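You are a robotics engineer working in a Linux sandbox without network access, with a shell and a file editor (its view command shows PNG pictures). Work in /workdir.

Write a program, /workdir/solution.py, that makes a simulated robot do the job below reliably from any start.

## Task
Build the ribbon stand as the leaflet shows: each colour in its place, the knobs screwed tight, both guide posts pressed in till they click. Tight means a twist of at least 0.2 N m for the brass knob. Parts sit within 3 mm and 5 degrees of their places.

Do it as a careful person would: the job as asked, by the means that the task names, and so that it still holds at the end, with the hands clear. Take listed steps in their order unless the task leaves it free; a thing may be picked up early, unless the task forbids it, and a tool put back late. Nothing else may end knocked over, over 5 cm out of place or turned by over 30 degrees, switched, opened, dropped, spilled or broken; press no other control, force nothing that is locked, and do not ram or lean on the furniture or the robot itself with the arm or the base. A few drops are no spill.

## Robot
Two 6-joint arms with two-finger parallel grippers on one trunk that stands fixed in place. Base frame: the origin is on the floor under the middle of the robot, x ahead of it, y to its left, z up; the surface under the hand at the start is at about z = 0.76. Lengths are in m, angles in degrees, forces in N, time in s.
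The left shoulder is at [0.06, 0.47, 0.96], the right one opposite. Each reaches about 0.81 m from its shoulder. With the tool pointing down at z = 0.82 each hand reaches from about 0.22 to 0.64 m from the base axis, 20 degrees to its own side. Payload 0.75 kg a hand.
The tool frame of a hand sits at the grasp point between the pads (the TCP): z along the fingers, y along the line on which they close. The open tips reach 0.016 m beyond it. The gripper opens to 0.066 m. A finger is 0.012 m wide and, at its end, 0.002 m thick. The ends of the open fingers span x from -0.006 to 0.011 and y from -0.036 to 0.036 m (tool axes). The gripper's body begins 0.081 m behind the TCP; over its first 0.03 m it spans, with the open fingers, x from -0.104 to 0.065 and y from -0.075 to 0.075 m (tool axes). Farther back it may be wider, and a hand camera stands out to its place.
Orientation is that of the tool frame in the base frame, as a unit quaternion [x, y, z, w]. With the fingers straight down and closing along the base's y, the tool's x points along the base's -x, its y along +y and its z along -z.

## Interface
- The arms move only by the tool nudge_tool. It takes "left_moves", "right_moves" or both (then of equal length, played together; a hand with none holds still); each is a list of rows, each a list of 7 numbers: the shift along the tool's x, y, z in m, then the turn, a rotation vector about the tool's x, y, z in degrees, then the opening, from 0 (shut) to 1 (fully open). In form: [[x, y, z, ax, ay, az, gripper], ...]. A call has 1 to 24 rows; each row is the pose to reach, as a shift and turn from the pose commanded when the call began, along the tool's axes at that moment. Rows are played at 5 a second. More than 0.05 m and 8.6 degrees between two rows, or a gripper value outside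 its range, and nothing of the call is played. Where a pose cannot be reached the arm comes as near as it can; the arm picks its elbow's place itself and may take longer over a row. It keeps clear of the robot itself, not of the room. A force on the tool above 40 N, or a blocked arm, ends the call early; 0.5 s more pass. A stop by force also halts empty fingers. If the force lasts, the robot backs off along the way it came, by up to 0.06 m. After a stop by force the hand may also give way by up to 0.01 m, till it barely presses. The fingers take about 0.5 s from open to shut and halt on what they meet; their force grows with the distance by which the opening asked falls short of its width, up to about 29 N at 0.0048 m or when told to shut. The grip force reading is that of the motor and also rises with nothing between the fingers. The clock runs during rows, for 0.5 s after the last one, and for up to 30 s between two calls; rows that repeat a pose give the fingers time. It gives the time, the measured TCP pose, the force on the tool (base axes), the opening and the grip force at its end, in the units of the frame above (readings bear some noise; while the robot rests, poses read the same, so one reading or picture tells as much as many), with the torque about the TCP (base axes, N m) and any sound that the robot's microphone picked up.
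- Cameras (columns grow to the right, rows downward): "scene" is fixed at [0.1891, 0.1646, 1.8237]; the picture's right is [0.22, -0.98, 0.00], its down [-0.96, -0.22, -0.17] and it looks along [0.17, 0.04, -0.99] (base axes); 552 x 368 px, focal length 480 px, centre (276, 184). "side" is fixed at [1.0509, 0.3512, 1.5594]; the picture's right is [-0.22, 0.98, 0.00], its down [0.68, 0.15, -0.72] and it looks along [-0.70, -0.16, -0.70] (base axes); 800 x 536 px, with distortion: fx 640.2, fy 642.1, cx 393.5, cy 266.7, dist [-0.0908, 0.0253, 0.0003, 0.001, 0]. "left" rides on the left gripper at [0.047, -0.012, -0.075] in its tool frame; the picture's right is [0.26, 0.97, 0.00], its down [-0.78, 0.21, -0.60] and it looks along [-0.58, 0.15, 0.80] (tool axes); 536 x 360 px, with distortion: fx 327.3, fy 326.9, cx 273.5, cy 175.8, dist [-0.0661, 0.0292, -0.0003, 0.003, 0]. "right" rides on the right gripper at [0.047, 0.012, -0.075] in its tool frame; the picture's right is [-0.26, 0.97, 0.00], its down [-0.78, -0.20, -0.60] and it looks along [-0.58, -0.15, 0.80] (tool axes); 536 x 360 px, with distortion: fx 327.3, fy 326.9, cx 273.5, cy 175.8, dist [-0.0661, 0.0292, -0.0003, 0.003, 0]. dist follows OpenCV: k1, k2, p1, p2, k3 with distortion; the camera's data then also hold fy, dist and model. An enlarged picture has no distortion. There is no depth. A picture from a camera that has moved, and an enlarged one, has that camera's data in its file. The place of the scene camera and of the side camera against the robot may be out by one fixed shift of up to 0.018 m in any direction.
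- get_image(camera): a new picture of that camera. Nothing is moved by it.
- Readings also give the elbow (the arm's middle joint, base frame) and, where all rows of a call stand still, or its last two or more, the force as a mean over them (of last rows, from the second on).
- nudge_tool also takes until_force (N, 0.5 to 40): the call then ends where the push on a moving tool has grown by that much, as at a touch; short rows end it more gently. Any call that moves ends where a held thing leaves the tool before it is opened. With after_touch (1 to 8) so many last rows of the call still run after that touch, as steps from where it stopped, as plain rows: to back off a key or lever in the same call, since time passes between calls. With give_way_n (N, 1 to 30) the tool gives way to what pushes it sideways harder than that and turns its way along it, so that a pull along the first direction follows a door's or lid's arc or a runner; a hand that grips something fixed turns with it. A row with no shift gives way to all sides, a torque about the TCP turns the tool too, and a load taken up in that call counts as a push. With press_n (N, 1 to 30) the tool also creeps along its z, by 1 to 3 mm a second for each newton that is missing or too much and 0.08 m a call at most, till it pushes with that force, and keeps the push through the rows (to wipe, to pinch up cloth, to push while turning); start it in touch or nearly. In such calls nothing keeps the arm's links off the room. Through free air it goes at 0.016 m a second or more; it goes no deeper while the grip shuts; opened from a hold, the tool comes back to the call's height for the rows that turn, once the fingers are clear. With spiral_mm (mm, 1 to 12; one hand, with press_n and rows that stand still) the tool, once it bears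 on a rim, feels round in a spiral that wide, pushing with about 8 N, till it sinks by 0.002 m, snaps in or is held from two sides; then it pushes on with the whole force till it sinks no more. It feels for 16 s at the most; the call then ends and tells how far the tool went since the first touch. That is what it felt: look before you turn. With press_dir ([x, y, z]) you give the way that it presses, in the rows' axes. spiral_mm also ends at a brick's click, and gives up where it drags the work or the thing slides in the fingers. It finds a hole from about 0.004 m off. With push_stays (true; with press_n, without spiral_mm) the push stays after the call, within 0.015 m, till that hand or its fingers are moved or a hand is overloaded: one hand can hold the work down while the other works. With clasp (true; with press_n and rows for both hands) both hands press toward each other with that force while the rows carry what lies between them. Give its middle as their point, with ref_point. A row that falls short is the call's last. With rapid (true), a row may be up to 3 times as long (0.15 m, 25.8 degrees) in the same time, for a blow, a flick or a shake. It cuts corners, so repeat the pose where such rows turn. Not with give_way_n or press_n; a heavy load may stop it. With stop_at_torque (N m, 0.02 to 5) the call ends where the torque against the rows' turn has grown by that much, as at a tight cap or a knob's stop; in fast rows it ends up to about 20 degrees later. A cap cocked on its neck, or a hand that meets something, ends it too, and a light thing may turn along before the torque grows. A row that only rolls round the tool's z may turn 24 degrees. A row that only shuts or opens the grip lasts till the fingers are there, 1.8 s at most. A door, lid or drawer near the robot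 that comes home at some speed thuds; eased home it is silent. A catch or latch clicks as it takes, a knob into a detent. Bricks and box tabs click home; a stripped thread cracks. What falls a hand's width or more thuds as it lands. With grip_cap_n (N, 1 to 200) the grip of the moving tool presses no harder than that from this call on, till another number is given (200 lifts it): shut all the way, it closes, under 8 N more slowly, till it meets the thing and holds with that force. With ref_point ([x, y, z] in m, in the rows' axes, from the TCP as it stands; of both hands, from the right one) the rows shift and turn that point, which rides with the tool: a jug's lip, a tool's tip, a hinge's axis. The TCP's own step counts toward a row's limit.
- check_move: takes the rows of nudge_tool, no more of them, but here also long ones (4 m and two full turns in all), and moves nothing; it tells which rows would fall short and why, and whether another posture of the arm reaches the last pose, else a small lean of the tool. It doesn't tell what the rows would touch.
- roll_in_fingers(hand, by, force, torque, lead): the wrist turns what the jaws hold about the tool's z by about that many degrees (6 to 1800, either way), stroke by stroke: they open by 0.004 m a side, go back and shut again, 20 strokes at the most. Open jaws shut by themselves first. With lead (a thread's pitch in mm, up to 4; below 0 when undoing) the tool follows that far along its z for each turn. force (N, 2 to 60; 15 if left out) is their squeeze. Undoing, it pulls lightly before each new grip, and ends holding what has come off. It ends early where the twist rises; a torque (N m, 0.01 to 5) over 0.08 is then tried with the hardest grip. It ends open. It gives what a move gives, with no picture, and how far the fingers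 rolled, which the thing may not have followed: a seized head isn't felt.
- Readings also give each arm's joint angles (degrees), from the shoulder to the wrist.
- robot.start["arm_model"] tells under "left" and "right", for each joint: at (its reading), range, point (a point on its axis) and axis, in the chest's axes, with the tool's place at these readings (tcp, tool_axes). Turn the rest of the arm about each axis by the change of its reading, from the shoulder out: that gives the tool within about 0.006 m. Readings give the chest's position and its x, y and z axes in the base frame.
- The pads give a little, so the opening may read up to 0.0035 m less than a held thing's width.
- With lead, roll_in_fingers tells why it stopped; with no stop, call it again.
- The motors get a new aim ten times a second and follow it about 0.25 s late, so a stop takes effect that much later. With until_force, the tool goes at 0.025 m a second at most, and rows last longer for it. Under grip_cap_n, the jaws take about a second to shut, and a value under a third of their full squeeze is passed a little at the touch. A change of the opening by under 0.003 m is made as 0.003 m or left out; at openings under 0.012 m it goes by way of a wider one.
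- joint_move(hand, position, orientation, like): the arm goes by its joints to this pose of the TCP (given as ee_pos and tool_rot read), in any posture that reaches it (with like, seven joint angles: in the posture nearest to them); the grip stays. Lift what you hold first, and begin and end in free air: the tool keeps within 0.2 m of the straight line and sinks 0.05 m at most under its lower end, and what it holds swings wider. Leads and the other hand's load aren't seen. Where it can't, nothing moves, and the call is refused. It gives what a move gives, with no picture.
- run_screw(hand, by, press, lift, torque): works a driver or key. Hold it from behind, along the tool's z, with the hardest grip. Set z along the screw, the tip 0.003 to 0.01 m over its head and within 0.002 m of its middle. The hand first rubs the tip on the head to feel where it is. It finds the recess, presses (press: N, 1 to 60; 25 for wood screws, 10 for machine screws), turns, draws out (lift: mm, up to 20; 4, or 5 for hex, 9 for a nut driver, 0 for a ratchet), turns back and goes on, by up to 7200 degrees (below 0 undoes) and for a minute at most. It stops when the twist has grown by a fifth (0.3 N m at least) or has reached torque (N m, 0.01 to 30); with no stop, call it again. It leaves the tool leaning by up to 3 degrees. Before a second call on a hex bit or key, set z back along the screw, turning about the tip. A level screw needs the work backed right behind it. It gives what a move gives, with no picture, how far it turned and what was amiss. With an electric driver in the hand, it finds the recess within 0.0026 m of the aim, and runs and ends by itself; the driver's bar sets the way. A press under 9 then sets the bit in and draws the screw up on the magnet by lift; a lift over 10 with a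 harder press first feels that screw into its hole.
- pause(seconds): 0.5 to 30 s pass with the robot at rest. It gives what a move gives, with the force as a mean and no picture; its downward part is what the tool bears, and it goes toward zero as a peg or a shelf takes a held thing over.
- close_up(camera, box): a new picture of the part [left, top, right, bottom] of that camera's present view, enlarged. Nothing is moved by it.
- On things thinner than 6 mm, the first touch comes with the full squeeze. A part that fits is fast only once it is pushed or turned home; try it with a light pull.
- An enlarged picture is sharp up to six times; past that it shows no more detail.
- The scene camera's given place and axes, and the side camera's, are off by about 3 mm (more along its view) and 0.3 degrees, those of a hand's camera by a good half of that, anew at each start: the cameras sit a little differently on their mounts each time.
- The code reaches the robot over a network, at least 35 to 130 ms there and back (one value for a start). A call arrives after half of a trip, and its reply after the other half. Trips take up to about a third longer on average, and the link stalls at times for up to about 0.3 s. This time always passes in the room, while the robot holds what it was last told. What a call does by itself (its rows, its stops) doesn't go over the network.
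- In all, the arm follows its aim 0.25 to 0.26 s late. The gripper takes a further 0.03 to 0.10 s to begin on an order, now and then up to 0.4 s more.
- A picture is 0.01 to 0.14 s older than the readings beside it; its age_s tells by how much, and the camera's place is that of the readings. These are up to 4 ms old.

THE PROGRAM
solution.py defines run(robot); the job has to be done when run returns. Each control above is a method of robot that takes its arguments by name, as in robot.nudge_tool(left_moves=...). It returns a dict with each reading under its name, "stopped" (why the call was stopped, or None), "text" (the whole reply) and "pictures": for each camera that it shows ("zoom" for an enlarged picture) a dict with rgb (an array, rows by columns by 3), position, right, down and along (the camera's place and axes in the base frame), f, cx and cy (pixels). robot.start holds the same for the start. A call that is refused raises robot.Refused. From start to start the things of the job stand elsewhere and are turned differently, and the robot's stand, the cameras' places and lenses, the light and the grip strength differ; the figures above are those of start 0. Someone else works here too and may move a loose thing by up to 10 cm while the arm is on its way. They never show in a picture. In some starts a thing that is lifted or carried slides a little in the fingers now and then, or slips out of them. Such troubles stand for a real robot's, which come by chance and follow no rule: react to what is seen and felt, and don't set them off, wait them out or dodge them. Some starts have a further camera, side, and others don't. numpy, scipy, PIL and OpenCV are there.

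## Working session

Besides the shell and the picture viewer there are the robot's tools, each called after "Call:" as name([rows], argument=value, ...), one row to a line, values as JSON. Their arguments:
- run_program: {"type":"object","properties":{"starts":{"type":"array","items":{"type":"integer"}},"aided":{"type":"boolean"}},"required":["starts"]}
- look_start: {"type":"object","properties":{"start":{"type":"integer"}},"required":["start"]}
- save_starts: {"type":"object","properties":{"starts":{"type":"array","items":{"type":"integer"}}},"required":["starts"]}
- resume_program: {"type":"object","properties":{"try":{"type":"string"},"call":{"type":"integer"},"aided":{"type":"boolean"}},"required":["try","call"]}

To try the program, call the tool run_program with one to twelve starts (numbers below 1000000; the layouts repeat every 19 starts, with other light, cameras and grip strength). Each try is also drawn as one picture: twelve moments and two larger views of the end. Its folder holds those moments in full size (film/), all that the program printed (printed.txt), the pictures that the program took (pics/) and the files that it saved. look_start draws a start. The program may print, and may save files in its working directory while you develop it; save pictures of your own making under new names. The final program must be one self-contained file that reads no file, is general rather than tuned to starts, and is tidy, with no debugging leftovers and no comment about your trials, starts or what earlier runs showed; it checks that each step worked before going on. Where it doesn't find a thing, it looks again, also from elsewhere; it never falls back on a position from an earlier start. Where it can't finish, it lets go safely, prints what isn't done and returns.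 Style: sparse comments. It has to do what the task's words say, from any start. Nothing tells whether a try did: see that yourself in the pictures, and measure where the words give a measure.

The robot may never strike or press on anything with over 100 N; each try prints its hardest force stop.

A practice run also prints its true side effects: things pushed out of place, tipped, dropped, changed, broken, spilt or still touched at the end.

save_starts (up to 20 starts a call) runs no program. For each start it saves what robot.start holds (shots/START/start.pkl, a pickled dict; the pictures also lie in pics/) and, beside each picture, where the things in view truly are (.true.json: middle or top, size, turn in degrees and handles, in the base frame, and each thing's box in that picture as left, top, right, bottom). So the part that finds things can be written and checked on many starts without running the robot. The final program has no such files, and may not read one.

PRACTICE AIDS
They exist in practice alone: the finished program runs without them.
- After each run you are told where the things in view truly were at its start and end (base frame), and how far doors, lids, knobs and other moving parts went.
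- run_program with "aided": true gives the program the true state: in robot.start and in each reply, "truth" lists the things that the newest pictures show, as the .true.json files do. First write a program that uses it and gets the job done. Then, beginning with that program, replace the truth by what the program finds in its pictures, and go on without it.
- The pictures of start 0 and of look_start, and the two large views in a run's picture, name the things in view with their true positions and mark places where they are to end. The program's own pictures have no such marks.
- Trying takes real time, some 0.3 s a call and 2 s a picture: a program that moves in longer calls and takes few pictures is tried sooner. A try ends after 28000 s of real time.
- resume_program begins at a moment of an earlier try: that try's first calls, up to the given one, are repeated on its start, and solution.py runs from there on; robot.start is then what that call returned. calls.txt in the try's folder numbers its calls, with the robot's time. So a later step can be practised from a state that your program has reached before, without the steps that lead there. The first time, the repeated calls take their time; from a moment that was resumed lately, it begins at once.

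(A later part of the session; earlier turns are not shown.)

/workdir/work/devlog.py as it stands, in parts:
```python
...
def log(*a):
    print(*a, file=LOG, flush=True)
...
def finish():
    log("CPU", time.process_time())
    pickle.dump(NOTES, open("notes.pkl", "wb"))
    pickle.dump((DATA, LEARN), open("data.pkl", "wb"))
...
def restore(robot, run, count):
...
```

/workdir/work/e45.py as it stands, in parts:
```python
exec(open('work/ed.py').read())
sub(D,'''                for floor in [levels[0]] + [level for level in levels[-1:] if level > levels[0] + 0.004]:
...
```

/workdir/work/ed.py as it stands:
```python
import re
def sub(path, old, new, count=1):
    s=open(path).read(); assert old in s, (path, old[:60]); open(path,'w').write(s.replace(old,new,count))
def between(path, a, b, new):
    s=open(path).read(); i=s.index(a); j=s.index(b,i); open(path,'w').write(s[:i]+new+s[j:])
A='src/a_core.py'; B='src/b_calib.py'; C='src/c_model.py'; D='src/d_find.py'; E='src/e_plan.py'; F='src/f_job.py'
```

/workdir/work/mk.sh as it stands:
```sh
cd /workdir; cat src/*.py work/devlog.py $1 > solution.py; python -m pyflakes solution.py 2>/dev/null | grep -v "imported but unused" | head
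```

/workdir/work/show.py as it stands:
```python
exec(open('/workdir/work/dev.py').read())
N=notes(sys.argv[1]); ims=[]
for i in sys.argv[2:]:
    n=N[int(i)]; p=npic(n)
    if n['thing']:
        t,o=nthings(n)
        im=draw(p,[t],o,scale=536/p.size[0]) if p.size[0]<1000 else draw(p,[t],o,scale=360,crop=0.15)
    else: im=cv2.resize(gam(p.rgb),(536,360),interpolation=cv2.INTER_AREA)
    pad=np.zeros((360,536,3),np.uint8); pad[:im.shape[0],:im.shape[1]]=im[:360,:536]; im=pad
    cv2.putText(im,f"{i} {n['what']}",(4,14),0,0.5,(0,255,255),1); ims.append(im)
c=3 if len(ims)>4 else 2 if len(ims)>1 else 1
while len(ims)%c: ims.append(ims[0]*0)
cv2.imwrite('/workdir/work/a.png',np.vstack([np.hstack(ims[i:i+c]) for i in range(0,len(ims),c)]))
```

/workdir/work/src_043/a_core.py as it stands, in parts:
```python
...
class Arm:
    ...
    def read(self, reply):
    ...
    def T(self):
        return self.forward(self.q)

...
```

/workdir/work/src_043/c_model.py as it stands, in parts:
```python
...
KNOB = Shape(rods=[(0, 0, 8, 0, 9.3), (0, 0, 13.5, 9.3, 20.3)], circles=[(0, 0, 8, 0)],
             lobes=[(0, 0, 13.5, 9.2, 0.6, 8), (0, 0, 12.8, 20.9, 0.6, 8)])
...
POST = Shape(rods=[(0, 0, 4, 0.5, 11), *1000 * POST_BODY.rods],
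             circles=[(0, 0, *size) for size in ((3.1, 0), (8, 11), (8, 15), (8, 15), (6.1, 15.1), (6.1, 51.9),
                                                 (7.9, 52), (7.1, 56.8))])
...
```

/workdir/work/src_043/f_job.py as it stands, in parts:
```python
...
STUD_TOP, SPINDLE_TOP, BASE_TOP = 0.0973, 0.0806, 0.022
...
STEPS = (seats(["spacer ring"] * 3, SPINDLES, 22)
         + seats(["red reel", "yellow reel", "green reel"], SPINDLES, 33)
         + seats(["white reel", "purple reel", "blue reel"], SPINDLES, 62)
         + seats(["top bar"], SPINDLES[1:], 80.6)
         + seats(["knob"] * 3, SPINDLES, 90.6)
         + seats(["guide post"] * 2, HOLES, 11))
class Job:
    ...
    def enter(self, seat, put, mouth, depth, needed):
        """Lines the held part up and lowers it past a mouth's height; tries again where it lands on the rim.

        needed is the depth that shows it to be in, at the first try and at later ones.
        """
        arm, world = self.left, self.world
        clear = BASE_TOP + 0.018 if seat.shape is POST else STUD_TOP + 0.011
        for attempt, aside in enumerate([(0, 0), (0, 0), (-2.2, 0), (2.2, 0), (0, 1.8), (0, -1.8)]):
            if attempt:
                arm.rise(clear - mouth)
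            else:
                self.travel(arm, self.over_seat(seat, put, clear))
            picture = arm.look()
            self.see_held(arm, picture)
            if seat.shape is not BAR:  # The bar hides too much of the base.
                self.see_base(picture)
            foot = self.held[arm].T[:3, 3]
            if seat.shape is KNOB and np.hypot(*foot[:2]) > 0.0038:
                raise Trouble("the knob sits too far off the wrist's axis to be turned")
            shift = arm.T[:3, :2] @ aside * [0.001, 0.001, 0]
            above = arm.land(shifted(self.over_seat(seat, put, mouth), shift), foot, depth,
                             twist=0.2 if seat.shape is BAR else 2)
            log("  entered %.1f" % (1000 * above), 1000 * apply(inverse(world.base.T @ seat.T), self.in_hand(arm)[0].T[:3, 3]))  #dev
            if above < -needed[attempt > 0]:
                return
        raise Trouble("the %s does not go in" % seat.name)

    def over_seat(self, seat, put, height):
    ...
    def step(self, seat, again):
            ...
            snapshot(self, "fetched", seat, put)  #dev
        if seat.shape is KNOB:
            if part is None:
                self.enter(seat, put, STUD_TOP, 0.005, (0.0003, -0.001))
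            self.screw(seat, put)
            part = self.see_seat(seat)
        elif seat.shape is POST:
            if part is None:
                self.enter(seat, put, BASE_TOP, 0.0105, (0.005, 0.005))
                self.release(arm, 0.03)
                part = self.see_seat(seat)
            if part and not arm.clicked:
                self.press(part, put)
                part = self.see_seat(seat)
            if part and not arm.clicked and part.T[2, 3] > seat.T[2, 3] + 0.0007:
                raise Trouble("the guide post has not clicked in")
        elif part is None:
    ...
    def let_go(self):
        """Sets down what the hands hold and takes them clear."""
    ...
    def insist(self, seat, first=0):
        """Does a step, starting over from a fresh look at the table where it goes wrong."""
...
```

```bash
cd /workdir; sed -n 613,810p runs/043_start1993/log.txt | cut -c1-200
```

```text
STEP guide post False
  SNAP 1061 step 1884.1 cpu 101
  plan None inf
  #182 fit base 0.80 [-1.  -1.6  1.1] [0.1 0.1 0.1] 
  handover -90 1.4
  #183 fit guide post 0.63 [-0.1 -0.9  0.6] [ 0.3  0.4 -0.1] 
    peg 6.5 -3.8
  HEARD 1072 1909.5 ['heard: thud'] {'heard': 'thud'}
  #184 fit guide post 0.08 [-0.1  1.   0.9] [ 0.  -0.3  1. ] 
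TROUBLE the guide post is not where it was seen
  #185 survey
  #186 fit base 0.81 [ 0.3  0.4 -1. ] [-0.  -0.  -0.2] 
STEP guide post True
  SNAP 1097 step 1928.1 cpu 105
  #187 fit base 0.81 [-0.3 -0.2  0.9] [0.  0.1 0.2] 
    peg -0.0 -5.8
  #188 examined guide post 0.15 [0.2  0.25 0.19] [433. 287. 793.] 0.00 [0. 0. 0.] [0. 0. 0.] 
  found guide post [('0.01', [352.0, -149.0, 795.0], '0.99'), ('0.01', [346.0, -159.0, 806.0], '-0.93'), ('0.00', [450.0, -138.0, 795.0], '0.99')]
    peg -4.7 -13.6
  #189 examined guide post 0.05 [0.06 0.09 0.05] [ 344. -178.  771.] 0.00 [0. 0. 0.] [0. 0. 0.] 
  found guide post [('0.32', [460.0, 209.0, 806.0], '0.99'), ('0.27', [484.0, 209.0, 806.0], '1.00'), ('0.22', [493.0, 213.0, 787.0], '0.10'), ('0.21', [460.0, 247.0, 848.0], '0.99'), ('0.20', [484.0,
  found guide post [('0.29', [512.0, 265.0, 764.0], '-0.00'), ('0.26', [510.0, 259.0, 783.0], '-0.99'), ('0.21', [480.0, 190.0, 868.0], '0.99'), ('0.20', [474.0, 201.0, 847.0], '-0.10'), ('0.18', [460
    peg 4.2 -6.2
  #190 examined guide post 0.17 [0.25 0.31 0.11] [493. 220. 790.] 0.10 [0. 0. 0.] [0. 0. 0.] 
    peg -0.0 -1.3
  #191 examined guide post 0.26 [0.27 0.18 0.38] [511. 261. 767.] 0.34 [0. 0. 0.] [0. 0. 0.] 
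    peg 0.4 -0.0
  #192 examined guide post 0.26 [0.26 0.23 0.28] [506. 256. 784.] 0.37 [0. 0. 0.] [0. 0. 0.] 
    peg -1.2 -3.7
  #193 examined guide post 0.22 [0.27 0.2  0.23] [484. 191. 866.] 0.25 [0. 0. 0.] [0. 0. 0.] 
  found guide post [('0.32', [460.0, 209.0, 806.0], '0.99'), ('0.27', [484.0, 209.0, 806.0], '1.00'), ('0.22', [493.0, 213.0, 787.0], '0.10'), ('0.21', [460.0, 247.0, 848.0], '0.99'), ('0.20', [484.0,
  found guide post [('0.26', [513.0, 265.0, 765.0], '0.05'), ('0.22', [449.0, 238.0, 808.0], '1.00'), ('0.16', [453.0, 189.0, 867.0], '0.97'), ('0.15', [485.0, 204.0, 842.0], '0.12'), ('0.14', [460.0,
    peg 1.8 -7.1
  #194 examined guide post 0.17 [0.23 0.24 0.18] [490. 217. 784.] 0.07 [0. 0. 0.] [0. 0. 0.] 
    peg -0.0 -2.3
  #195 examined guide post 0.33 [0.31 0.24 0.47] [513. 264. 766.] 0.24 [0. 0. 0.] [0. 0. 0.] 
    peg 0.5 -0.9
  #196 examined guide post 0.00 [0.45 0.   0.38] [450. 238. 805.] 0.23 [0. 0. 0.] [0. 0. 0.] 
    peg -0.3 2.6
  #197 examined guide post 0.25 [0.27 0.17 0.36] [453. 185. 879.] 0.22 [0. 0. 0.] [0. 0. 0.] 
  plan None inf
  handover -90 0.0
  #198 fit guide post 0.55 [-0.1  0.9 -1.2] [0.7 1.1 0.2] 
    peg 4.0 -1.2
  #199 fit guide post 0.62 [-0.  -0.5 -0.1] [-0.1 -0.2 -0. ] 
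    settled 2 [ 0.88 -0.46] above -0.2 askew -0.49
    settled 0 [0.68 0.55] above 3.3 askew -0.20
    sunk 3 above -0.6 beyond 0.28 [-10.4  -4.9   7.2]
  gripped 0.0107 32.9 [0.13 0.61 0.63]
  #200 held guide post 0.58 [-0.2  0.  -0.4] [ 0.  -0.  -0.1] G [26.6 -0.1  8.7] [-1.    0.01 -0.01] w 10.7
  #201 held guide post 0.78 [0.1 0.  0.1] [-0.  -0.   0.2] G [26.7 -0.   8.8] [-1.    0.   -0.01] w 10.7
  #202 offered post 0.63 [-0.4  0.9 -2.6] [0.8 0.4 0.1] 
  #203 offered post 0.75 [ 0.2 -0.1 -0.2] [-0.2 -0.2  0.1] 
    settled 4 [-0.25 -0.91] above 4.9 askew -0.01
    sunk 1 above -1.6 beyond -0.14 [-2.9  4.8  2.1]
  gripped 0.0127 [-1.05 -1.75  0.97]
  #204 held guide post 0.67 [-0.6 -0.4 -0.5] [-0.5  1.4  0. ] G [ 4.6  2.  60.5] [-0.03 -0.02 -1.  ] w 12.7
  SNAP 1182 fetched 2136.1 cpu 134
  #205 held guide post 0.73 [ 0.1  0.  -1. ] [ 0.1 -0.2 -0. ] G [ 4.6  2.  59.5] [-0.03 -0.01 -1.  ] w 12.7
  #206 fit base 0.80 [-0.  -0.2  0.2] [ 0.  -0.  -0.1] 
    settled 2 [-0.48 -0.18] above 5.3 askew -0.51
    sunk 1 above 6.1 beyond 0.68 [-6.6  3.2  9.5]
  entered -4.4 [ 0.48 -0.87  6.62]
  #207 held guide post 0.73 [ 0.4  0.1 -0.5] [-0.2  0.4  0. ] G [ 5.2  2.3 59. ] [-0.04 -0.02 -1.  ] w 12.4
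  #208 fit base nan [-0.1 -0.   0.1] [ 0. -0.  0.] 
    settled 2 [0.05 0.41] above 4.5 askew 0.14
    sunk 2 above 4.9 beyond 1.05 [-7.3  4.6  9.1]
  entered -5.6 [ 0.48 -1.78  5.41]
  #209 fit base 0.91 [-0.2  0.1 -0. ] [-0.  0.  0.] 
  #210 fit guide post 0.32 [ 0.1 -0.3  0.2] [ 0.  -1.8 -0. ] 
TROUBLE the guide post is not in its place
  #211 survey
  #212 fit base 0.79 [ 0.5  0.4 -1.1] [-0.  -0.  -0.1] 
STEP guide post True
  SNAP 1227 step 2182.1 cpu 138
  #213 fit base 0.79 [-0.5 -0.4  2. ] [-0.   0.2  0.2] 
    peg -0.0 -5.3
  #214 examined guide post 0.27 [0.31 0.38 0.28] [436. 280. 801.] 0.06 [0. 0. 0.] [0. 0. 0.] 
  found guide post [('0.41', [458.0, 285.0, 789.0], '-0.01'), ('0.31', [460.0, 208.0, 807.0], '1.00'), ('0.28', [286.0, 231.0, 810.0], '0.99'), ('0.26', [484.0, 208.0, 807.0], '1.00'), ('0.21', [484.0
  found guide post [('0.40', [458.0, 285.0, 787.0], '-0.00'), ('0.28', [439.0, 291.0, 806.0], '-0.98'), ('0.21', [440.0, 288.0, 789.0], '-0.03'), ('0.19', [468.0, 290.0, 809.0], '-0.95'), ('0.18', [47
    peg 13.7 -5.7
  #215 examined guide post 0.54 [0.54 0.52 0.56] [458. 285. 787.] 0.48 [0. 0. 0.] [0. 0. 0.] 
    peg 13.2 -5.6
  #216 examined guide post 0.54 [0.54 0.52 0.56] [458. 285. 787.] 0.48 [0. 0. 0.] [0. 0. 0.] 
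    peg 2.1 -0.0
  #217 examined guide post 0.35 [0.34 0.28 0.42] [438. 291. 806.] 0.36 [0. 0. 0.] [0. 0. 0.] 
    peg -6.5 4.3
  #218 examined guide post 0.34 [0.32 0.32 0.36] [454. 286. 784.] 0.42 [0. 0. 0.] [0. 0. 0.] 
    peg -8.0 -0.0
  #219 examined guide post 0.31 [0.31 0.34 0.28] [472. 289. 793.] 0.32 [0. 0. 0.] [0. 0. 0.] 
  found guide post [('0.31', [460.0, 208.0, 807.0], '1.00'), ('0.26', [484.0, 208.0, 807.0], '1.00'), ('0.21', [484.0, 217.0, 876.0], '0.99'), ('0.20', [460.0, 246.0, 849.0], '1.00'), ('0.19', [495.0,
  found guide post [('0.34', [480.0, 195.0, 784.0], '0.97'), ('0.23', [516.0, 240.0, 784.0], '-0.95'), ('0.19', [453.0, 246.0, 850.0], '0.99'), ('0.16', [459.0, 210.0, 843.0], '0.25'), ('0.16', [458.0
    peg -0.0 -3.6
  #220 examined guide post 0.14 [0.18 0.2  0.21] [477. 221. 880.] 0.00 [0. 0. 0.] [0. 0. 0.] 
    peg -0.0 -0.0
  #221 examined guide post 0.00 [0.59 0.   0.61] [477. 195. 783.] 0.36 [0. 0. 0.] [0. 0. 0.] 
    peg 0.3 -0.0
  #222 examined guide post 0.26 [0.24 0.16 0.43] [515. 241. 784.] 0.24 [0. 0. 0.] [0. 0. 0.] 
    peg -0.0 -7.3
  #223 examined guide post 0.21 [0.26 0.27 0.16] [456. 244. 849.] 0.17 [0. 0. 0.] [0. 0. 0.] 
  plan None inf
  dislodge left 2.4 0.066 [-7.81 44.32  0.  ] [ 0.  0. -1.]
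  #224 fit guide post 0.59 [-0.6  2.4  0.5] [0.1 0.6 0.6] 
    peg 10.5 -3.0
    settled 1 [-0.53  0.06] above 6.4 askew -0.50
    sunk 2 above -3.3 beyond -0.16 [-7.4  3.3  2. ]
  #225 survey
  #226 fit base 0.78 [ 0.6  0.5 -1.4] [-0.  -0.  -0.1] 
  found guide post [('0.43', [451.0, 332.0, 765.0], '0.01'), ('0.30', [385.0, 364.0, 791.0], '0.99'), ('0.25', [386.0, 365.0, 764.0], '-0.04'), ('0.25', [422.0, 340.0, 783.0], '-1.00'), ('0.23', [463.
    peg 1.7 -2.2
  #227 examined guide post 0.33 [0.38 0.39 0.29] [445. 331. 777.] 0.40 [0. 0. 0.] [0. 0. 0.] 
    peg 19.3 -1.0
  #228 examined guide post 0.63 [0.62 0.67 0.59] [450. 332. 766.] 0.52 [0. 0. 0.] [0. 0. 0.] 
    peg 1.3 -2.5
  #229 examined guide post 0.30 [0.29 0.25 0.37] [383. 364. 793.] 0.43 [0. 0. 0.] [0. 0. 0.] 
    peg -0.0 -3.1
  #230 examined guide post 0.31 [0.31 0.28 0.36] [385. 365. 764.] 0.48 [0. 0. 0.] [0. 0. 0.] 
    peg 6.5 -0.0
  #231 examined guide post 0.31 [0.32 0.27 0.36] [427. 339. 779.] 0.35 [0. 0. 0.] [0. 0. 0.] 
  found guide post [('0.29', [459.0, 209.0, 806.0], '0.99'), ('0.25', [484.0, 208.0, 806.0], '1.00'), ('0.21', [494.0, 213.0, 787.0], '0.11'), ('0.21', [484.0, 217.0, 874.0], '0.99'), ('0.20', [460.0,
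  found guide post [('0.24', [512.0, 265.0, 764.0], '0.04'), ('0.24', [450.0, 238.0, 807.0], '1.00'), ('0.22', [477.0, 191.0, 868.0], '-0.97'), ('0.18', [485.0, 203.0, 842.0], '0.15'), ('0.17', [455.0
    peg 3.0 -7.8
  #232 examined guide post 0.20 [0.21 0.27 0.19] [489. 216. 782.] 0.09 [0. 0. 0.] [0. 0. 0.] 
    peg -0.0 -3.5
  #233 examined guide post 0.29 [0.3  0.21 0.42] [511. 262. 766.] 0.34 [0. 0. 0.] [0. 0. 0.] 
    peg -0.6 3.0
  #234 examined guide post 0.00 [0.4 0.  0.2] [451. 239. 816.] 0.29 [0. 0. 0.] [0. 0. 0.] 
    peg -0.3 -1.2
  #235 examined guide post 0.32 [0.33 0.26 0.38] [477. 190. 868.] 0.24 [0. 0. 0.] [0. 0. 0.] 
  found guide post [('0.29', [459.0, 209.0, 806.0], '0.99'), ('0.25', [484.0, 208.0, 806.0], '1.00'), ('0.21', [494.0, 213.0, 787.0], '0.11'), ('0.21', [484.0, 217.0, 874.0], '0.99'), ('0.20', [460.0,
  found guide post [('0.23', [513.0, 265.0, 764.0], '0.01'), ('0.20', [450.0, 237.0, 806.0], '1.00'), ('0.18', [460.0, 202.0, 845.0], '-0.02'), ('0.17', [453.0, 189.0, 869.0], '0.95'), ('0.17', [485.0
    peg 1.7 -7.2
  #236 examined guide post 0.16 [0.21 0.22 0.17] [490. 217. 785.] 0.07 [0. 0. 0.] [0. 0. 0.] 
    peg -0.0 -1.2
  #237 examined guide post 0.33 [0.29 0.26 0.41] [513. 265. 765.] 0.26 [0. 0. 0.] [0. 0. 0.] 
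    peg -0.0 -1.3
  #238 examined guide post 0.00 [0.42 0.   0.  ] [450. 237. 805.] 0.25 [0. 0. 0.] [0. 0. 0.] 
    peg -1.6 -6.9
  #239 examined guide post 0.38 [0.38 0.35 0.42] [460. 206. 841.] 0.18 [0. 0. 0.] [0. 0. 0.] 
  plan None inf
  relay left -90 2.5 [355.01   5.01 772.55] [-0.71 -0.71  0.  ]
  #240 fit guide post 0.71 [ 0.2 -0.1 -0.5] [-0.  -0.8 -0.3] 
    peg 11.0 -1.6
  #241 fit guide post 0.73 [-0.2  0.   0.1] [-0.   0.3  0.1] 
    settled 1 [-0.56 -0.52] above -0.3 askew -0.03
    settled 0 [-0.41  0.42] above 5.2 askew -0.16
    sunk 1 above -1.1 beyond -0.15 [-4.3  1.7  2.6]
  gripped 0.0107 33.3 [ 0.09 -0.15  1.17]
  #242 held guide post 0.76 [ 0.2 -0.2  0.1] [ 0.   0.2 -0.3] G [27.1 -0.5  8.6] [-1.    0.01 -0.01] w 10.7
    slid 0.5865230747566886 0.6468262622208613
  #243 held guide post 0.65 [-1.9  0.4  1.5] [-0.  -4.2  0.8] G [25.1  0.3 12.2] [-1.   -0.   -0.08] w 10.7
    settled 0 [ 1.56 -2.34] above 3.1 askew -0.01
    sunk 3 above 1.6 beyond 0.64 [-0.3 -1.   9.6]
  #244 fit guide post 0.69 [0.6 1.7 0.4] [-1.   1.   0.6] 
  plan None inf
  #245 fit base 0.84 [-0.1 -0.4  0.9] [0.  0.  0.2] 
  handover 90 0.2
  #246 fit guide post 0.53 [ 0.8 -1.2  0.2] [ 0.3 -0.3  0.3] 
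    peg 4.1 -5.7
  #247 fit guide post 0.57 [-0.3  0.2  0.4] [-0.   0.  -0.1] 
    settled 1 [0.26 1.14] above -0.3 askew 0.26
    settled 1 [ 0.47 -0.27] above 6.2 askew -0.17
    sunk 2 above 0.4 beyond 0.38 [ -7.5 -11.6   5.6]
  gripped 0.0107 32.7 [ 0.61  0.49 -0.37]
    slid 0.6107514303866786 0.7454411728829698
  #248 held guide post 0.75 [-1.6 -0.3  2.2] [ 0.1 -8.9 -0.4] G [-22.9  -0.    7.5] [ 0.99 -0.01  0.16] w 10.7
    slid 0.5761728801726472 0.7418539307324763
  #249 held guide post 0.74 [1.2 0.5 3.2] [-0.2 -2.5  0.9] G [-21.4   0.    9.4] [0.98 0.01 0.21] w 10.3
  #250 offered post 0.64 [-0.4  2.5 -1.4] [ 1.  -0.2  0.6] 
  #251 offered post 0.60 [ 0.1 -1.  -0.2] [ 0.3  0.5 -0.2] 
    settled 0 [0.36 0.57] above 5.2 askew -0.28
    sunk 1 above -0.5 beyond -0.06 [-2.7  4.4  2.4]
  gripped 0.0143 [0.06 0.48 0.85]
    slid 0.6310800906096732 0.7039953826664375
  #252 held guide post 0.70 [2.2 0.4 3.5] [-0.2  3.4  0. ] G [ 6.2 -0.3 64.6] [-0.05  0.   -1.  ] w 14.3
  SNAP 1376 fetched 2486.5 cpu 200
  #253 held guide post 0.76 [-0.   0.  -0.4] [-0.  -0.4 -0. ] G [ 6.  -0.3 64.2] [-0.04  0.   -1.  ] w 14.3
  #254 fit base nan [-0.3 -0.   0.1] [0. 0. 0.] 
    settled 2 [-0.42  0.31] above 4.7 askew 0.48
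    sunk 2 above -0.2 beyond 0.31 [-0.7  0.   1.5]
  entered -10.7 [ 2.79 -0.96  0.27]
  #255 fit base 0.81 [-0.2 -0.1 -0.1] [-0.  0.  0.] 
  #256 fit guide post 0.71 [0.  0.4 1.5] [-0.3 -0.3  0. ] 
  seat [-0.03 -0.4   1.48] 0.4
    settled 0 [-0.9  -0.03] above 6.0 askew -0.10
    sunk 3 above 1.7 beyond 0.69 [-3.4  2.3  9. ]
    push [-5.7  2.7 10.5] [429.86 284.58 826.23] 
    push [-2.8  0.8 14.3] [429.85 284.58 826.13] 
  HEARD 1398 2512.2 ['heard: snap'] {'heard': 'snap'}
    push [-4.   1.9 15.5] [429.92 285.23 825.33] snap
  #257 fit base 0.87 [0.1 0.1 0. ] [ 0. -0.  0.] 
  #258 fit guide post 0.72 [ 0.2  0.4 -0.1] [-0.8  0.6  0. ] 
  seat [-0.19 -0.42 -0.06] 1.0
STEP guide post False
  SNAP 1402 step 2515.7 cpu 200
TROUBLE no guide post is found
  #259 survey
  #260 fit base 0.80 [ 0.3  0.4 -1.2] [-0.  -0.  -0.3] 
```

```bash
cd /workdir; python work/show.py 043_start1993 183 184; sed -n 1066,1076p runs/043_start1993/calls.txt | cut -c1-200; cat runs/043_start1993/printed.txt | head -30; ls runs/043_start1993/film runs/043_start1993/pics | head -30
```

```text
1066 1896.9 s nudge_tool
1067 1902.4 s nudge_tool
1068 1905.4 s nudge_tool
1069 1906.5 s pause
1070 1906.7 s close_up
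1071 1908.3 s nudge_tool
1072 1909.5 s pause
1073 1909.6 s close_up
1074 1910.8 s pause
1075 1911.9 s pause
1076 1912.8 s nudge_tool
Trying again, as no spacer ring is found
Trying again, as the guide post is not where it was seen
Trying again, as the guide post is not in its place
Trying again, as no guide post is found
Trying again, as no guide post is found
Trying again, as no guide post is found
Trying again, as no guide post is found
Trying again, as no guide post is found
Trying again, as no guide post is found
Trying again, as no guide post is found
Trying again, as there is no way to take the guide post
Trying again, as there is no way to take the guide post
Trying again, as there is no way to take the guide post
Stopped, as the guide post could not be fitted. Not done: guide post.
runs/043_start1993/film:
00_0s.png
01_108s.png
02_322s.png
03_809s.png
04_1233s.png
05_1884s.png
06_2528s.png
07_2846s.png
08_3366s.png
09_4108s.png
10_4827s.png
11_5313s.png

runs/043_start1993/pics:
000_left.json
000_left.png
000_right.json
000_right.png
000_scene.json
000_scene.png
000_side.json
000_side.png
009_scene.json
009_scene.png
010_zoom.json
010_zoom.png
011_zoom.json
011_zoom.png
012_zoom.json
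```

View /workdir/work/a.png

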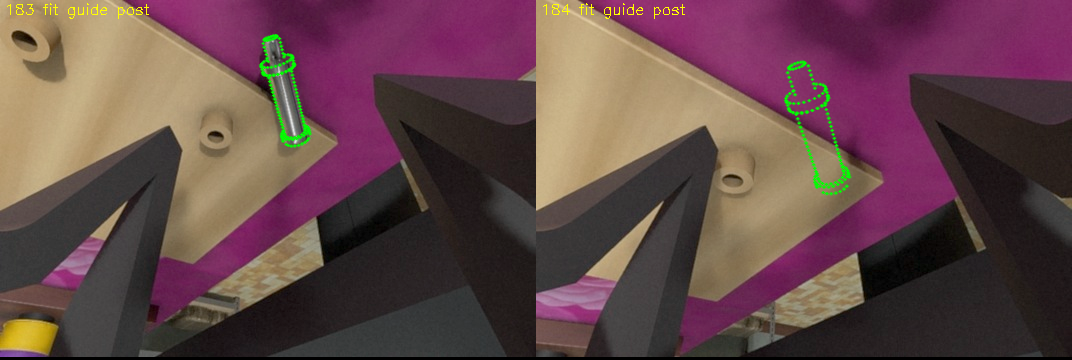

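```bash
cd /workdir; for s in 1987 1977 1978; do echo "== $s"; grep -n -B14 -A8 "TROUBLE" runs/043_start$s/log.txt | cut -c1-190 | head -60; done
```

```text
== 1987
666-    push [ 2.3 -0.6 20.9] [405.33 251.8  828.44] snap
667-  #151 fit base 0.88 [ 0.  -0.1 -0. ] [-0.  0. -0.] 
668-  #152 fit guide post 0.77 [ 0.2  0.4 -0.1] [-1.1  0.3 -0. ] 
669-  seat [-0.38 -0.16 -0.12] 1.1
670-STEP guide post False
671-  SNAP 1081 step 1716.3 cpu 66
672-  plan None inf
673-  handover -90 7.6
674-  #153 fit guide post 0.66 [-0.8 -0.  -0.7] [-0.4  0.1 -0.9] 
675-    peg 12.0 -2.0
676-  #154 fit guide post 0.74 [-0.2  0.1  0.1] [ 0.6 -0.2 -0. ] 
677-    settled 0 [0.86 0.62] above -0.0 askew -0.45
678-    settled 2 [0.29 0.04] above 7.1 askew -0.19
679-    sunk 1 above 6.8 beyond 0.71 [-9.4 -7.7 10.4]
680:TROUBLE the fingers do not get down round the guide post
681-  #155 survey
682-  #156 fit base 0.70 [ 0.2 -0.4 -0.2] [-0.  -0.  -0.1] 
683-STEP guide post True
684-  SNAP 1121 step 1760.6 cpu 69
685-  #157 fit base 0.91 [-0.2  0.7  0.6] [-0.1 -0.   0.1] 
686-    peg -0.0 -12.6
687-  #158 examined guide post 0.09 [0.14 0.1  0.16] [345. 194. 798.] 0.00 [0. 0. 0.] [0. 0. 0.] 
688-  found guide post [('0.42', [460.0, -141.0, 773.0], '0.03'), ('0.24', [450.0, -136.0, 786.0], '0.26'), ('0.22', [445.0, -155.0, 793.0], '0.99'), ('0.17', [451.0, -158.0, 774.0], '-0.21'
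== 1977
92-  gripped 0.0336 32.8 [0.26 0.41 0.11]
93-  #31 held spacer ring 0.80 [-0.  -0.3 -0.6] [-0.1 -0.5 -0. ] G [ 2.4 -0.3 19.4] [ 0.02  0.   -1.  ] w 33.6
94-  SNAP 238 fetched 411.4 cpu 39
95-  #32 held spacer ring 0.75 [0.1 0.1 0.1] [-0.1 -0.1 -0. ] G [ 2.5 -0.2 19.4] [ 0.03  0.   -1.  ] w 33.6
96-  #33 fit base 0.82 [ 0.2  0.4 -0.1] [0.  0.  0.1] 
97-    settled 2 [-0.41  0.14] above 7.6 askew -0.12
98-    sunk 1 above -0.0 beyond 0.02 [-1.6  1.9  3.2]
99-  entered -6.0 [-0.56  1.07 52.56]
100-    lowered [0.46 0.08 0.63]
101-    lowered [ 0.4  -0.08 -0.12]
102-    lowered [ 0.53 -0.18 -0.24]
103-    sunk 1 above -0.1 beyond 0.00 [-8.3  2.3  2.7]
104-  #34 fit base 0.70 [0.1 0.  0. ] [-0.2 -0.1  0. ] 
105-  #35 fit spacer ring 0.44 [ 0.4 -0.6 -0.6] [ 0.1 -0.3  0. ] 
106:TROUBLE the spacer ring is not in its place
107-  #36 survey
108-  #37 fit base 0.73 [ 0.9 -0.1 -2.7] [ 0.2  0.  -0.1] 
109-STEP spacer ring True
110-  SNAP 280 step 448.6 cpu 42
111-  #38 fit base 0.62 [-0.6 -0.1  3.4] [-0.1 -0.   0.1] 
112-  #39 examined spacer ring 0.58 [0.54 0.55 0.61] [552. 278. 791.] 0.40 [0. 0. 0.] [0. 0. 0.] 
113-  seat [-0.24 -1.29 -0.68] 2.1
114-STEP red reel False
--
274-  #96 held top bar 0.65 [ 0.2 -0.1  0.1] [-0.1 -0.   0. ] G [ 3.4 -0.2 13.3] [-0.01  0.01 -1.  ] w 23.4
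275-    settled 1 [ 0.45 -0.1 ] above 2.7 askew 0.06
276-    sunk 1 above -0.1 beyond 0.04 [-3.   1.9  2.4]
277-  entered -6.1 [-0.38  0.95 10.64]
278-    lowered [ 1.04 -0.31  0.04]
279-    sunk 1 above 0.1 beyond 0.02 [-4.8  2.1  2.3]
280-  #97 fit base 0.65 [-0.  -0.   0.1] [ 0.1  0.  -0.1] 
281-  #98 fit top bar 0.69 [ 0.7 -0.1  0.6] [ 0.5  0.8 -0. ] 
282-  seat [ 0.47 -0.58  0.55] 0.9
283-STEP knob False
284-  SNAP 564 step 829.6 cpu 52
285-  plan None inf
286-  relay right -15 1.4 [380.    60.   763.13] [0. 0. 1.]
287-  #99 fit knob 0.01 [-0.1 -0.   0. ] [ 0. -0. -0.] 
288:TROUBLE the knob is not where it was seen
289-  #100 survey
290-  #101 fit base 0.72 [ 1.   0.  -2.7] [ 0.1  0.  -0. ] 
291-STEP knob True
292-  SNAP 596 step 866.5 cpu 57
293-  #102 fit base 0.49 [-0.4  0.1  2.5] [ 0.2 -0.  -0.1] 
294-  #103 examined knob 0.11 [0.17 0.2  0.13] [424. 179. 861.] 0.00 [0. 0. 0.] [0. 0. 0.] 
295-  found guide post [('0.23', [420.0, -113.0, 777.0], '0.05'), ('0.15', [406.0, -114.0, 798.0], '0.97'), ('0.12', [434.0, -118.0, 797.0], '-0.96'), ('0.02', [377.0, -125.0, 776.0], '-0.05
296-    peg -0.0 -10.9
== 1978
171-  SNAP 335 fetched 561.4 cpu 41
172-  #62 held green reel 0.85 [-0.  0. -0.] [-0.1  0.1 -0. ] G [ 3.  -0.4 19.9] [ 0.02 -0.01 -1.  ] w 54.9
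173-  #63 fit base 0.51 [-0.5 -0.2 -0.1] [-0.  -0.1  0.1] 
174-    settled 2 [-0.13  0.04] above 5.2 askew 0.07
175-    sunk 2 above -1.6 beyond 0.10 [-1.1  1.2  2.4]
176-  entered -7.6 [ 0.56 -1.51 39.99]
177-    lowered [ 0.88  0.77 -0.67]
178-    lowered [0.74 0.9  0.47]
179-    sunk 2 above 0.6 beyond 0.38 [-2.2 -1.4  4. ]
180-  #64 fit base 0.55 [ 0.3  0.9 -0.6] [ 0.1 -0.  -0. ] 
181-  #65 fit green reel 0.83 [0.2 0.5 0.1] [-0.4 -0.4  0. ] 
182-  seat [-0.12 -0.49  0.06] 0.6
183-STEP white reel False
184-  SNAP 352 step 583.3 cpu 41
185:TROUBLE no white reel is found
186-  #66 survey
187-  #67 fit base 0.70 [ 0.4 -0.2 -0.3] [-0.1 -0.1 -0.3] 
188-STEP white reel True
189-  SNAP 375 step 599.4 cpu 43
190-  #68 fit base 0.69 [ 0.7 -0.3 -1.2] [ 0.4 -0.   0.4] 
191-  #69 examined white reel 0.42 [0.54 0.6  0.6 ] [475. 251. 813.] 0.00 [0. 0. 0.] [0. 0. 0.] 
192-  found white reel [('0.17', [477.0, 250.0, 832.0], '0.99'), ('0.13', [395.0, 262.0, 825.0], '0.98'), ('0.12', [401.0, 260.0, 844.0], '0.99'), ('0.06', [327.0, 237.0, 820.0], '-0.02'), (
193-  found white reel [('0.45', [503.0, 86.0, 776.0], '0.99'), ('0.22', [505.0, 106.0, 794.0], '-0.04'), ('0.21', [523.0, 78.0, 793.0], '-0.02'), ('0.13', [395.0, 262.0, 825.0], '0.98'), ('
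```

```bash
cd /workdir; for s in runs/043_*; do echo "== $s"; awk '/^STEP guide post/{p=1} p&&/entered|held guide post|fit base/{print}' $s/log.txt | grep "entered" | cut -c1-80 | tr '\n' ';'; echo; done
```

```text
== runs/043_start1976
  entered -10.4 [-2.39  1.65  0.57];  entered -10.2 [-2.6   1.77  0.83];
== runs/043_start1977
  entered -8.4 [-0.44  1.11  2.59];  entered 0.0 [ 1.38 -0.58 10.98];  entered -9.6 [-0.25  2.44  1.39];
== runs/043_start1978
  entered -9.6 [ 2.49 -0.11  1.41];  entered 2.9 [-3.03  0.9  13.95];  entered 2.8 [-1.71  0.67 13.85];  entered 1.7 [-5.61 -0.67 12.75];  entered -8.6 [ 5.75 -0.75  2.35];
== runs/043_start1979
  entered 3.2 [-3.01 -0.35 14.2 ];  entered 2.7 [-4.23 -0.15 13.66];  entered 1.7 [-2.52  0.92 12.67];  entered -8.2 [ 4.73 -0.05  2.8 ];  entered 2.1 [-4.2   2.01 13.07];  entered 1.5 [-1.23  0.71 12.5 ];  entered 1.3 [-4.31 -0.03 12.27];  entered -9.0 [3.87 0.54 1.98];
== runs/043_start1981
  entered -10.3 [-4.26  0.95  0.7 ];  entered -10.4 [-2.37  0.56  0.54];
== runs/043_start1982
  entered -4.4 [ 0.87 -0.76  6.55];  entered -5.5 [-0.46 -1.88  5.52];  entered -10.4 [-1.23 -1.94  0.59];  entered 0.5 [ 0.62  0.63 11.52];  entered 0.0 [ 2.92  0.87 11.  ];  entered -10.0 [ 0.75 -1.24  0.95];
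== runs/043_start1983
  entered -10.7 [ 2.57 -1.3   0.3 ];  entered -8.8 [ 1.78 -1.26  2.16];
== runs/043_start1985
  entered -8.3 [-0.76  1.26  2.65];  entered -10.4 [-2.55  1.33  0.62];
== runs/043_start1986
  entered -10.6 [-1.92  3.37  0.37];  entered -10.0 [-2.81  4.06  1.  ];
== runs/043_start1987
  entered -10.1 [ 1.31 -2.53  0.86];  entered -10.1 [ 0.38 -2.67  0.88];
== runs/043_start1990
  entered -9.4 [1.46 0.38 1.57];  entered -10.1 [ 4.15 -0.09  0.84];
== runs/043_start1993
  entered -4.4 [ 0.48 -0.87  6.62];  entered -5.6 [ 0.48 -1.78  5.41];  entered -10.7 [ 2.79 -0.96  0.27];
```

```bash
cd /workdir; for s in 1978 1979 1982; do echo "== $s"; awk '/^STEP guide post/{p=1} p&&/fetched/{q=1} /seat \[|TROUBLE/{q=0} q{print}' runs/043_start$s/log.txt | cut -c1-150; done
```

```text
== 1978
  SNAP 914 fetched 1551.3 cpu 64
  #142 held guide post 0.74 [-0.3 -0.2  0.2] [ 0.2 -0.  -0. ] G [ 4.  -0.1 61.3] [-0.02 -0.   -1.  ] w 14.0
  #143 fit base nan [-0.4 -0.9 -0.1] [-0.  0. -0.] 
    settled 6 [-0.05 -0.1 ] above 6.5 askew 0.26
    sunk 3 above 0.9 beyond 0.49 [-7.1  3.3  6. ]
  entered -9.6 [ 2.49 -0.11  1.41]
  #144 fit base 0.89 [-0.3 -0.7 -0.1] [-0.   0.  -0.1] 
  #145 fit guide post 0.70 [-0.  -0.3  1.5] [-0.2  0.2  0. ] 
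  SNAP 985 fetched 1658.2 cpu 68
  #155 held guide post 0.76 [-0.4 -0.1  0.5] [ 0.3 -0.2  0. ] G [ 2.7  0.8 61.9] [ 0.   -0.03 -1.  ] w 14.3
  #156 fit base nan [-0.  -0.2  0.1] [0. 0. 0.] 
    settled 1 [ 0.3  -0.33] above 6.7 askew -0.60
    sunk 1 above 13.4 beyond 1.66 [-6.6  2.2 18.9]
  entered 2.9 [-3.03  0.9  13.95]
  #157 held guide post 0.75 [ 0.5  0.3 -0.5] [-0.6  1.1 -0. ] G [ 3.8  1.4 61.4] [-0.02 -0.04 -1.  ] w 14.3
  #158 fit base 0.71 [ 0.1 -0.3  0.2] [0. 0. 0.] 
    settled 1 [ 0.16 -0.12] above 6.5 askew -0.35
    sunk 1 above 13.3 beyond 1.72 [-6.2  2.6 18.5]
  entered 2.8 [-1.71  0.67 13.85]
  #159 held guide post 0.76 [-0.5  0.   0.1] [-0.  -0.6  0. ] G [ 2.9  1.5 61.5] [-0.01 -0.04 -1.  ] w 14.3
  #160 fit base 0.75 [-0.2 -0.   0.1] [0. 0. 0.] 
    settled 0 [ 0.15 -0.41] above 5.8 askew -0.14
    sunk 1 above 12.2 beyond 1.59 [-5.9  5.  17.7]
  entered 1.7 [-5.61 -0.67 12.75]
  #161 held guide post 0.74 [-0.  -0.2  0.3] [ 0.4  0.5 -0. ] G [ 3.1  1.1 61.8] [-0.02 -0.03 -1.  ] w 14.3
  #162 fit base 0.81 [-0.1 -0.1  0.1] [ 0.  0. -0.] 
    settled 4 [ 0.08 -0.46] above 7.1 askew 0.24
    sunk 3 above 1.9 beyond 0.61 [-2.   1.3  9.2]
  entered -8.6 [ 5.75 -0.75  2.35]
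  #163 fit base 0.87 [-0.1  0.6 -0. ] [ 0.  0. -0.] 
  #164 fit guide post 0.69 [ 0.1 -0.   1.9] [-0.1  0.3  0. ] 
== 1979
  SNAP 1000 fetched 1748.0 cpu 63
  #151 held guide post 0.71 [ 0.  -0.   0.4] [ 0.   0.3 -0. ] G [ 8.4  0.8 63.2] [-0.1  -0.03 -0.99] w 14.5
  #152 fit base 0.76 [-0.  -0.6  0.2] [ 0.  -0.  -0.1] 
    settled 4 [-0.29 -0.5 ] above 6.4 askew -0.12
    sunk 1 above 13.7 beyond 1.46 [-6.7  4.6 15.3]
  entered 3.2 [-3.01 -0.35 14.2 ]
  #153 held guide post 0.72 [0.6 0.1 0.2] [-0.1  1.   0. ] G [ 9.5  0.9 63.3] [-0.12 -0.03 -0.99] w 14.5
  #154 fit base nan [-0.3  0.3  0.1] [ 0.  -0.   0.1] 
    settled 2 [-0.22  0.43] above 3.0 askew -0.73
    sunk 1 above 13.2 beyond 1.11 [-8.   6.9 11. ]
  entered 2.7 [-4.23 -0.15 13.66]
  #155 held guide post 0.70 [1.6 0.1 0.3] [-0.3  2.   0. ] G [12.   1.1 63.5] [-0.15 -0.04 -0.99] w 14.5
  #156 fit base 0.73 [-0.2  0.1  0.2] [ 0.  -0.   0.1] 
    settled 1 [0.08 0.48] above 8.3 askew -0.40
    sunk 1 above 12.2 beyond 1.47 [-4.6  5.7  9.1]
  entered 1.7 [-2.52  0.92 12.67]
  #157 held guide post 0.70 [-0.2  0.1  0.1] [-0.2  0.5  0. ] G [12.   1.3 63.6] [-0.16 -0.04 -0.99] w 14.5
  #158 fit base 0.80 [ 0.  -0.2  0.2] [ 0. -0.  0.] 
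    settled 4 [ 0.22 -0.29] above 5.9 askew -0.89
    sunk 4 above 2.3 beyond 1.43 [-2.2  0.9  9.3]
  entered -8.2 [ 4.73 -0.05  2.8 ]
  #159 fit base 0.84 [-0.3  0.5 -0.2] [ 0.   0.1 -0.1] 
  #160 fit guide post 0.68 [ 0.4 -0.1  1.8] [-0.3  1.3  0. ] 
  SNAP 1099 fetched 1884.2 cpu 67
  #170 held guide post 0.68 [ 0.2 -0.  -0.1] [ 0.1  0.2 -0. ] G [ 3.  -0.1 63.9] [-0.02 -0.01 -1.  ] w 14.5
  #171 fit base nan [-0.1 -0.3  0. ] [-0.  -0.   0.1] 
    settled 0 [0.14 0.41] above 3.7 askew -0.06
    sunk 1 above 12.6 beyond 1.59 [-6.3  5.3 16.6]
  entered 2.1 [-4.2   2.01 13.07]
    slid 0.4938891680163627 0.6995242777213903
  #172 held guide post 0.70 [ 0.8  0.7 -0.3] [-1.6  2.4  0.1] G [ 5.   1.4 63.5] [-0.06 -0.03 -1.  ] w 14.5
  #173 fit base 0.78 [ 0.1 -0.3  0.2] [ 0.  -0.   0.1] 
    settled 4 [-0.51 -0.05] above 11.2 askew -0.30
    sunk 1 above 12.0 beyond 1.13 [-6.7  7.1 15.4]
  entered 1.5 [-1.23  0.71 12.5 ]
  #174 held guide post 0.69 [-0.2  0.1 -0.2] [-0.  -0.2  0. ] G [ 4.6  1.5 63.3] [-0.06 -0.04 -1.  ] w 14.5
  #175 fit base 0.73 [-0.1 -0.1  0.1] [ 0.  -0.   0.1] 
    settled 1 [0.06 0.28] above 4.8 askew -0.34
    sunk 1 above 11.8 beyond 1.51 [-7.6  4.9 16.7]
  entered 1.3 [-4.31 -0.03 12.27]
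  #176 held guide post 0.68 [ 0.3 -0.1  0. ] [ 0.2  0.8 -0. ] G [ 5.4  1.3 63.4] [-0.07 -0.03 -1.  ] w 14.5
  #177 fit base 0.76 [ 0.4 -0.1  0.2] [ 0. -0. -0.] 
    settled 2 [-0.31  0.41] above 5.0 askew -0.16
    sunk 3 above 1.5 beyond 0.65 [-7.6  4.3 11.1]
  entered -9.0 [3.87 0.54 1.98]
  #178 fit base 0.80 [-0.2  0.1 -0.1] [ 0.   0.1 -0.1] 
  #179 fit guide post 0.71 [ 0.3 -0.2  1.4] [-0.3  1.1  0. ] 
== 1982
  SNAP 1038 fetched 1691.1 cpu 66
    slid 0.5990019141790909 0.6807920716386819
  #142 held guide post 0.68 [-2.6  0.4  3.6] [ 0.8 -1.5  0. ] G [-1.   1.9 65.9] [ 0.02 -0.02 -1.  ] w 14.4
  #143 fit base 0.79 [ 0.3 -0.1 -0.2] [ 0.1 -0.  -0. ] 
    settled 1 [-0.    0.09] above 6.2 askew -0.12
    sunk 2 above 6.1 beyond 0.96 [-8.6  4.3 10.6]
  entered -4.4 [ 0.87 -0.76  6.55]
  #144 held guide post 0.65 [0.  0.  0.7] [ 0.2  0.8 -0. ] G [-0.5  1.8 66.6] [ 0.01 -0.02 -1.  ] w 14.4
  #145 fit base nan [-0.3 -0.  -0. ] [0. 0. 0.] 
    settled 4 [0.34 0.49] above 7.7 askew -0.30
    sunk 2 above 5.0 beyond 1.12 [-5.9  3.7  9.9]
  entered -5.5 [-0.46 -1.88  5.52]
  #146 fit base 0.70 [-0.2 -0.7 -0. ] [0.1 0.  0.1] 
  #147 fit guide post 0.31 [ 1.3 -0.6  3.2] [-0.6  1.7  0. ] 
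  SNAP 1285 fetched 2150.4 cpu 131
    slid 0.5873326513987384 0.6657602724131637
  #199 held guide post 0.67 [-2.2  0.3  5.1] [ 0.1  0.5 -0. ] G [ 2.9  2.7 64.8] [-0.03 -0.03 -1.  ] w 14.4
  #200 fit base 0.77 [-0.  -0.3  0.1] [ 0.   0.  -0.1] 
    settled 4 [0.15 0.49] above 5.5 askew -0.67
    sunk 1 above 0.1 beyond -0.18 [-5.1  2.9  1.8]
  entered -10.4 [-1.23 -1.94  0.59]
  #201 fit base 0.73 [ 0.   0.8 -0.1] [-0.  -0.   0.3] 
  #202 fit guide post 0.59 [ 0.4 -0.5  1.5] [2.  0.2 0. ] 
  SNAP 1356 fetched 2253.0 cpu 136
    slid 0.5037924984216494 0.5916264329488126
  #212 held guide post 0.59 [-2.1  0.3  0.5] [-0.6 -6.7 -0.1] G [-4.8  0.2 61.6] [ 0.12  0.   -0.99] w 14.4
  #213 fit base 0.69 [-0.3 -0.  -0.1] [ 0.1  0.  -0. ] 
    settled 7 [-0.13 -0.38] above 4.9 askew 0.28
    sunk 1 above 11.0 beyond 1.20 [-7.8  5.6 11.7]
  entered 0.5 [ 0.62  0.63 11.52]
  #214 held guide post 0.50 [-0.1  0.1 -0.2] [-0.1  0.1 -0. ] G [-4.8  0.4 61.3] [ 0.12 -0.   -0.99] w 14.4
  #215 fit base nan [-0.1 -0.1 -0. ] [0. 0. 0.] 
    settled 2 [-0.42 -0.08] above 5.8 askew 0.09
    sunk 1 above 10.5 beyond 1.28 [-4.2  3.1  9.1]
  entered 0.0 [ 2.92  0.87 11.  ]
    slid 0.4818983604438184 0.6010065944268153
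  #216 held guide post 0.60 [ 0.5 -0.2  2.4] [0.3 7.  0. ] G [-0.9  0.1 63.9] [ 0.    0.01 -1.  ] w 14.4
  #217 fit base nan [-0.1  0.1  0. ] [-0.   0.  -0.1] 
    settled 1 [0.17 0.25] above 4.7 askew -0.43
    sunk 2 above 0.5 beyond 0.19 [-2.6  2.   3. ]
  entered -10.0 [ 0.75 -1.24  0.95]
  #218 fit base 0.70 [ 0.1 -0.1  0. ] [-0.   0.  -0.2] 
  #219 fit guide post 0.55 [ 0.6 -0.1  0.1] [-0.4  0.5 -0. ] 
```

```bash
cd /workdir; cat > /tmp/e.py <<'EOF'
exec(open('work/ed.py').read())
sub(F, '''        arm, world = self.left, self.world
        clear = BASE_TOP + 0.018''', '''        arm, world, felt = self.left, self.world, None
        clear = BASE_TOP + 0.018''')
sub(F, '''            foot = self.held[arm].T[:3, 3]
            if seat.shape is KNOB and''', '''            if felt:  # A picture tells little of how low a post hangs, but a touch does.
                sight = self.held[arm].T[:3, 3] - arm.camera[:3, 3]
                self.held[arm].T[:3, 3] += sight * (felt - self.held[arm].T[2, 3]) / sight[2]
            foot = self.held[arm].T[:3, 3]
            if seat.shape is KNOB and''')
sub(F, '''            if above < -needed[attempt > 0]:
                return
''', '''            if above < -needed[attempt > 0]:
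                return
            felt = seat.shape is POST and foot[2] + above
''')
sub(F, "0.0105, (0.005, 0.005))", "0.0105, (0.0068, 0.006))")
EOF
python /tmp/e.py
cat > work/cont2.py <<'EOF'

def run(robot):
    t0 = robot.start["time_s"]
    run_, call, _, steps = min(CASES, key=lambda r: abs(r[2] - t0))
    job, (seat, put) = restore(robot, run_, call)
    def fetch(seat):
        del job.fetch
        return put
    job.fetch = fetch
    try:
        for k, seat in enumerate(STEPS[len(job.world.placed):][:steps]):
            job.insist(seat)
            print("done", seat.name)
        job.let_go()
    except Exception:
        log(traceback.format_exc()); print(traceback.format_exc()[-600:])
    finish()
EOF
cat > work/cases.py <<'EOF'

CASES = [("043_start1979", 1000, 1748.0, 2), ("043_start1993", 1182, 2136.1, 1), ("043_start1982", 1038, 1691.1, 2), ("043_start1978", 985, 1658.2, 1)]
EOF
sh work/mk.sh "work/cases.py work/cont2.py"
```

```text
(no output)
```

Call:
resume_program(try="043_start1979", call=1000)

```text
start 1979: the program ran to its end; ended at 1748 s after 0 calls; force stops 0; side effects: rs guide is still touched; picture: runs/044_start1979/film.png
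truly, at the start (base frame, m): ribbon stand base middle [0.397, 0.167, 0.808], turned 153.0 degrees; spacer ring middle [0.352, 0.656, 0.765], turned -57.0 degrees; wide red reel middle [0.305, 0.442, 0.782], turned 11.0 degrees; narrow white reel middle [0.483, -0.091, 0.776], turned -80.0 degrees; spacer ring middle [0.396, 0.443, 0.773], turned -67.0 degrees; wide yellow reel middle [0.289, 0.336, 0.782], turned 102.0 degrees; narrow purple reel middle [0.287, -0.057, 0.776], turned 100.0 degrees; spacer ring middle [0.379, 0.326, 0.771], turned 68.0 degrees; wide green reel middle [0.362, 0.556, 0.782], turned -99.0 degrees; narrow blue reel middle [0.393, -0.064, 0.776], turned -78.0 degrees; top bar middle [0.444, 0.475, 0.781], turned -90.0 degrees; brass knob middle [0.479, -0.018, 0.778], turned -51.0 degrees; brass knob middle [0.418, -0.221, 0.778], turned 54.0 degrees; brass knob middle [0.334, -0.214, 0.778], turned -149.0 degrees; guide post middle [0.362, -0.122, 0.776], turned -172.0 degrees; guide post middle [0.47, -0.153, 0.776], turned -140.0 degrees
truly, at the end (base frame, m): ribbon stand base middle [0.393, 0.17, 0.808], turned 154.0 degrees; spacer ring middle [0.385, 0.154, 0.787], turned -177.0 degrees; wide red reel middle [0.459, 0.118, 0.807], turned -33.0 degrees; narrow white reel middle [0.459, 0.118, 0.83], turned -19.0 degrees; spacer ring middle [0.459, 0.118, 0.787], turned -51.0 degrees; wide yellow reel middle [0.385, 0.154, 0.807], turned 118.0 degrees; narrow purple reel middle [0.384, 0.155, 0.83], turned -123.0 degrees; spacer ring middle [0.31, 0.19, 0.787], turned -51.0 degrees; wide green reel middle [0.31, 0.19, 0.807], turned -171.0 degrees; narrow blue reel middle [0.311, 0.19, 0.83], turned -45.0 degrees; top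 bar middle [0.385, 0.155, 0.845], turned -26.0 degrees; brass knob middle [0.459, 0.118, 0.86], turned -33.0 degrees; brass knob middle [0.311, 0.19, 0.86], turned 149.0 degrees; brass knob middle [0.385, 0.154, 0.86], turned 45.0 degrees; guide post middle [0.332, -0.049, 0.924], turned -64.0 degrees; guide post middle [0.471, -0.155, 0.776], turned -50.0 degrees
Traceback (most recent call last):
  File "solution.py", line 2213, in run
    job.insist(seat)
    ~~~~~~~~~~^^^^^^
  File "solution.py", line 2086, in insist
    return self.step(seat, attempt > 0)
           ~~~~~~~~~^^^^^^^^^^^^^^^^^^^
  File "solution.py", line 1997, in step
    snapshot(self, "step", seat, again)  #dev
    ~~~~~~~~^^^^^^^^^^^^^^^^^^^^^^^^^^^
  File "solution.py", line 2189, in snapshot
    b = io.BytesIO(); P(b).dump((job, extra))
                      ~~~~~~~~~^^^^^^^^^^^^^^
AttributeError: Can't get local object 'run.<locals>.fetch'
```

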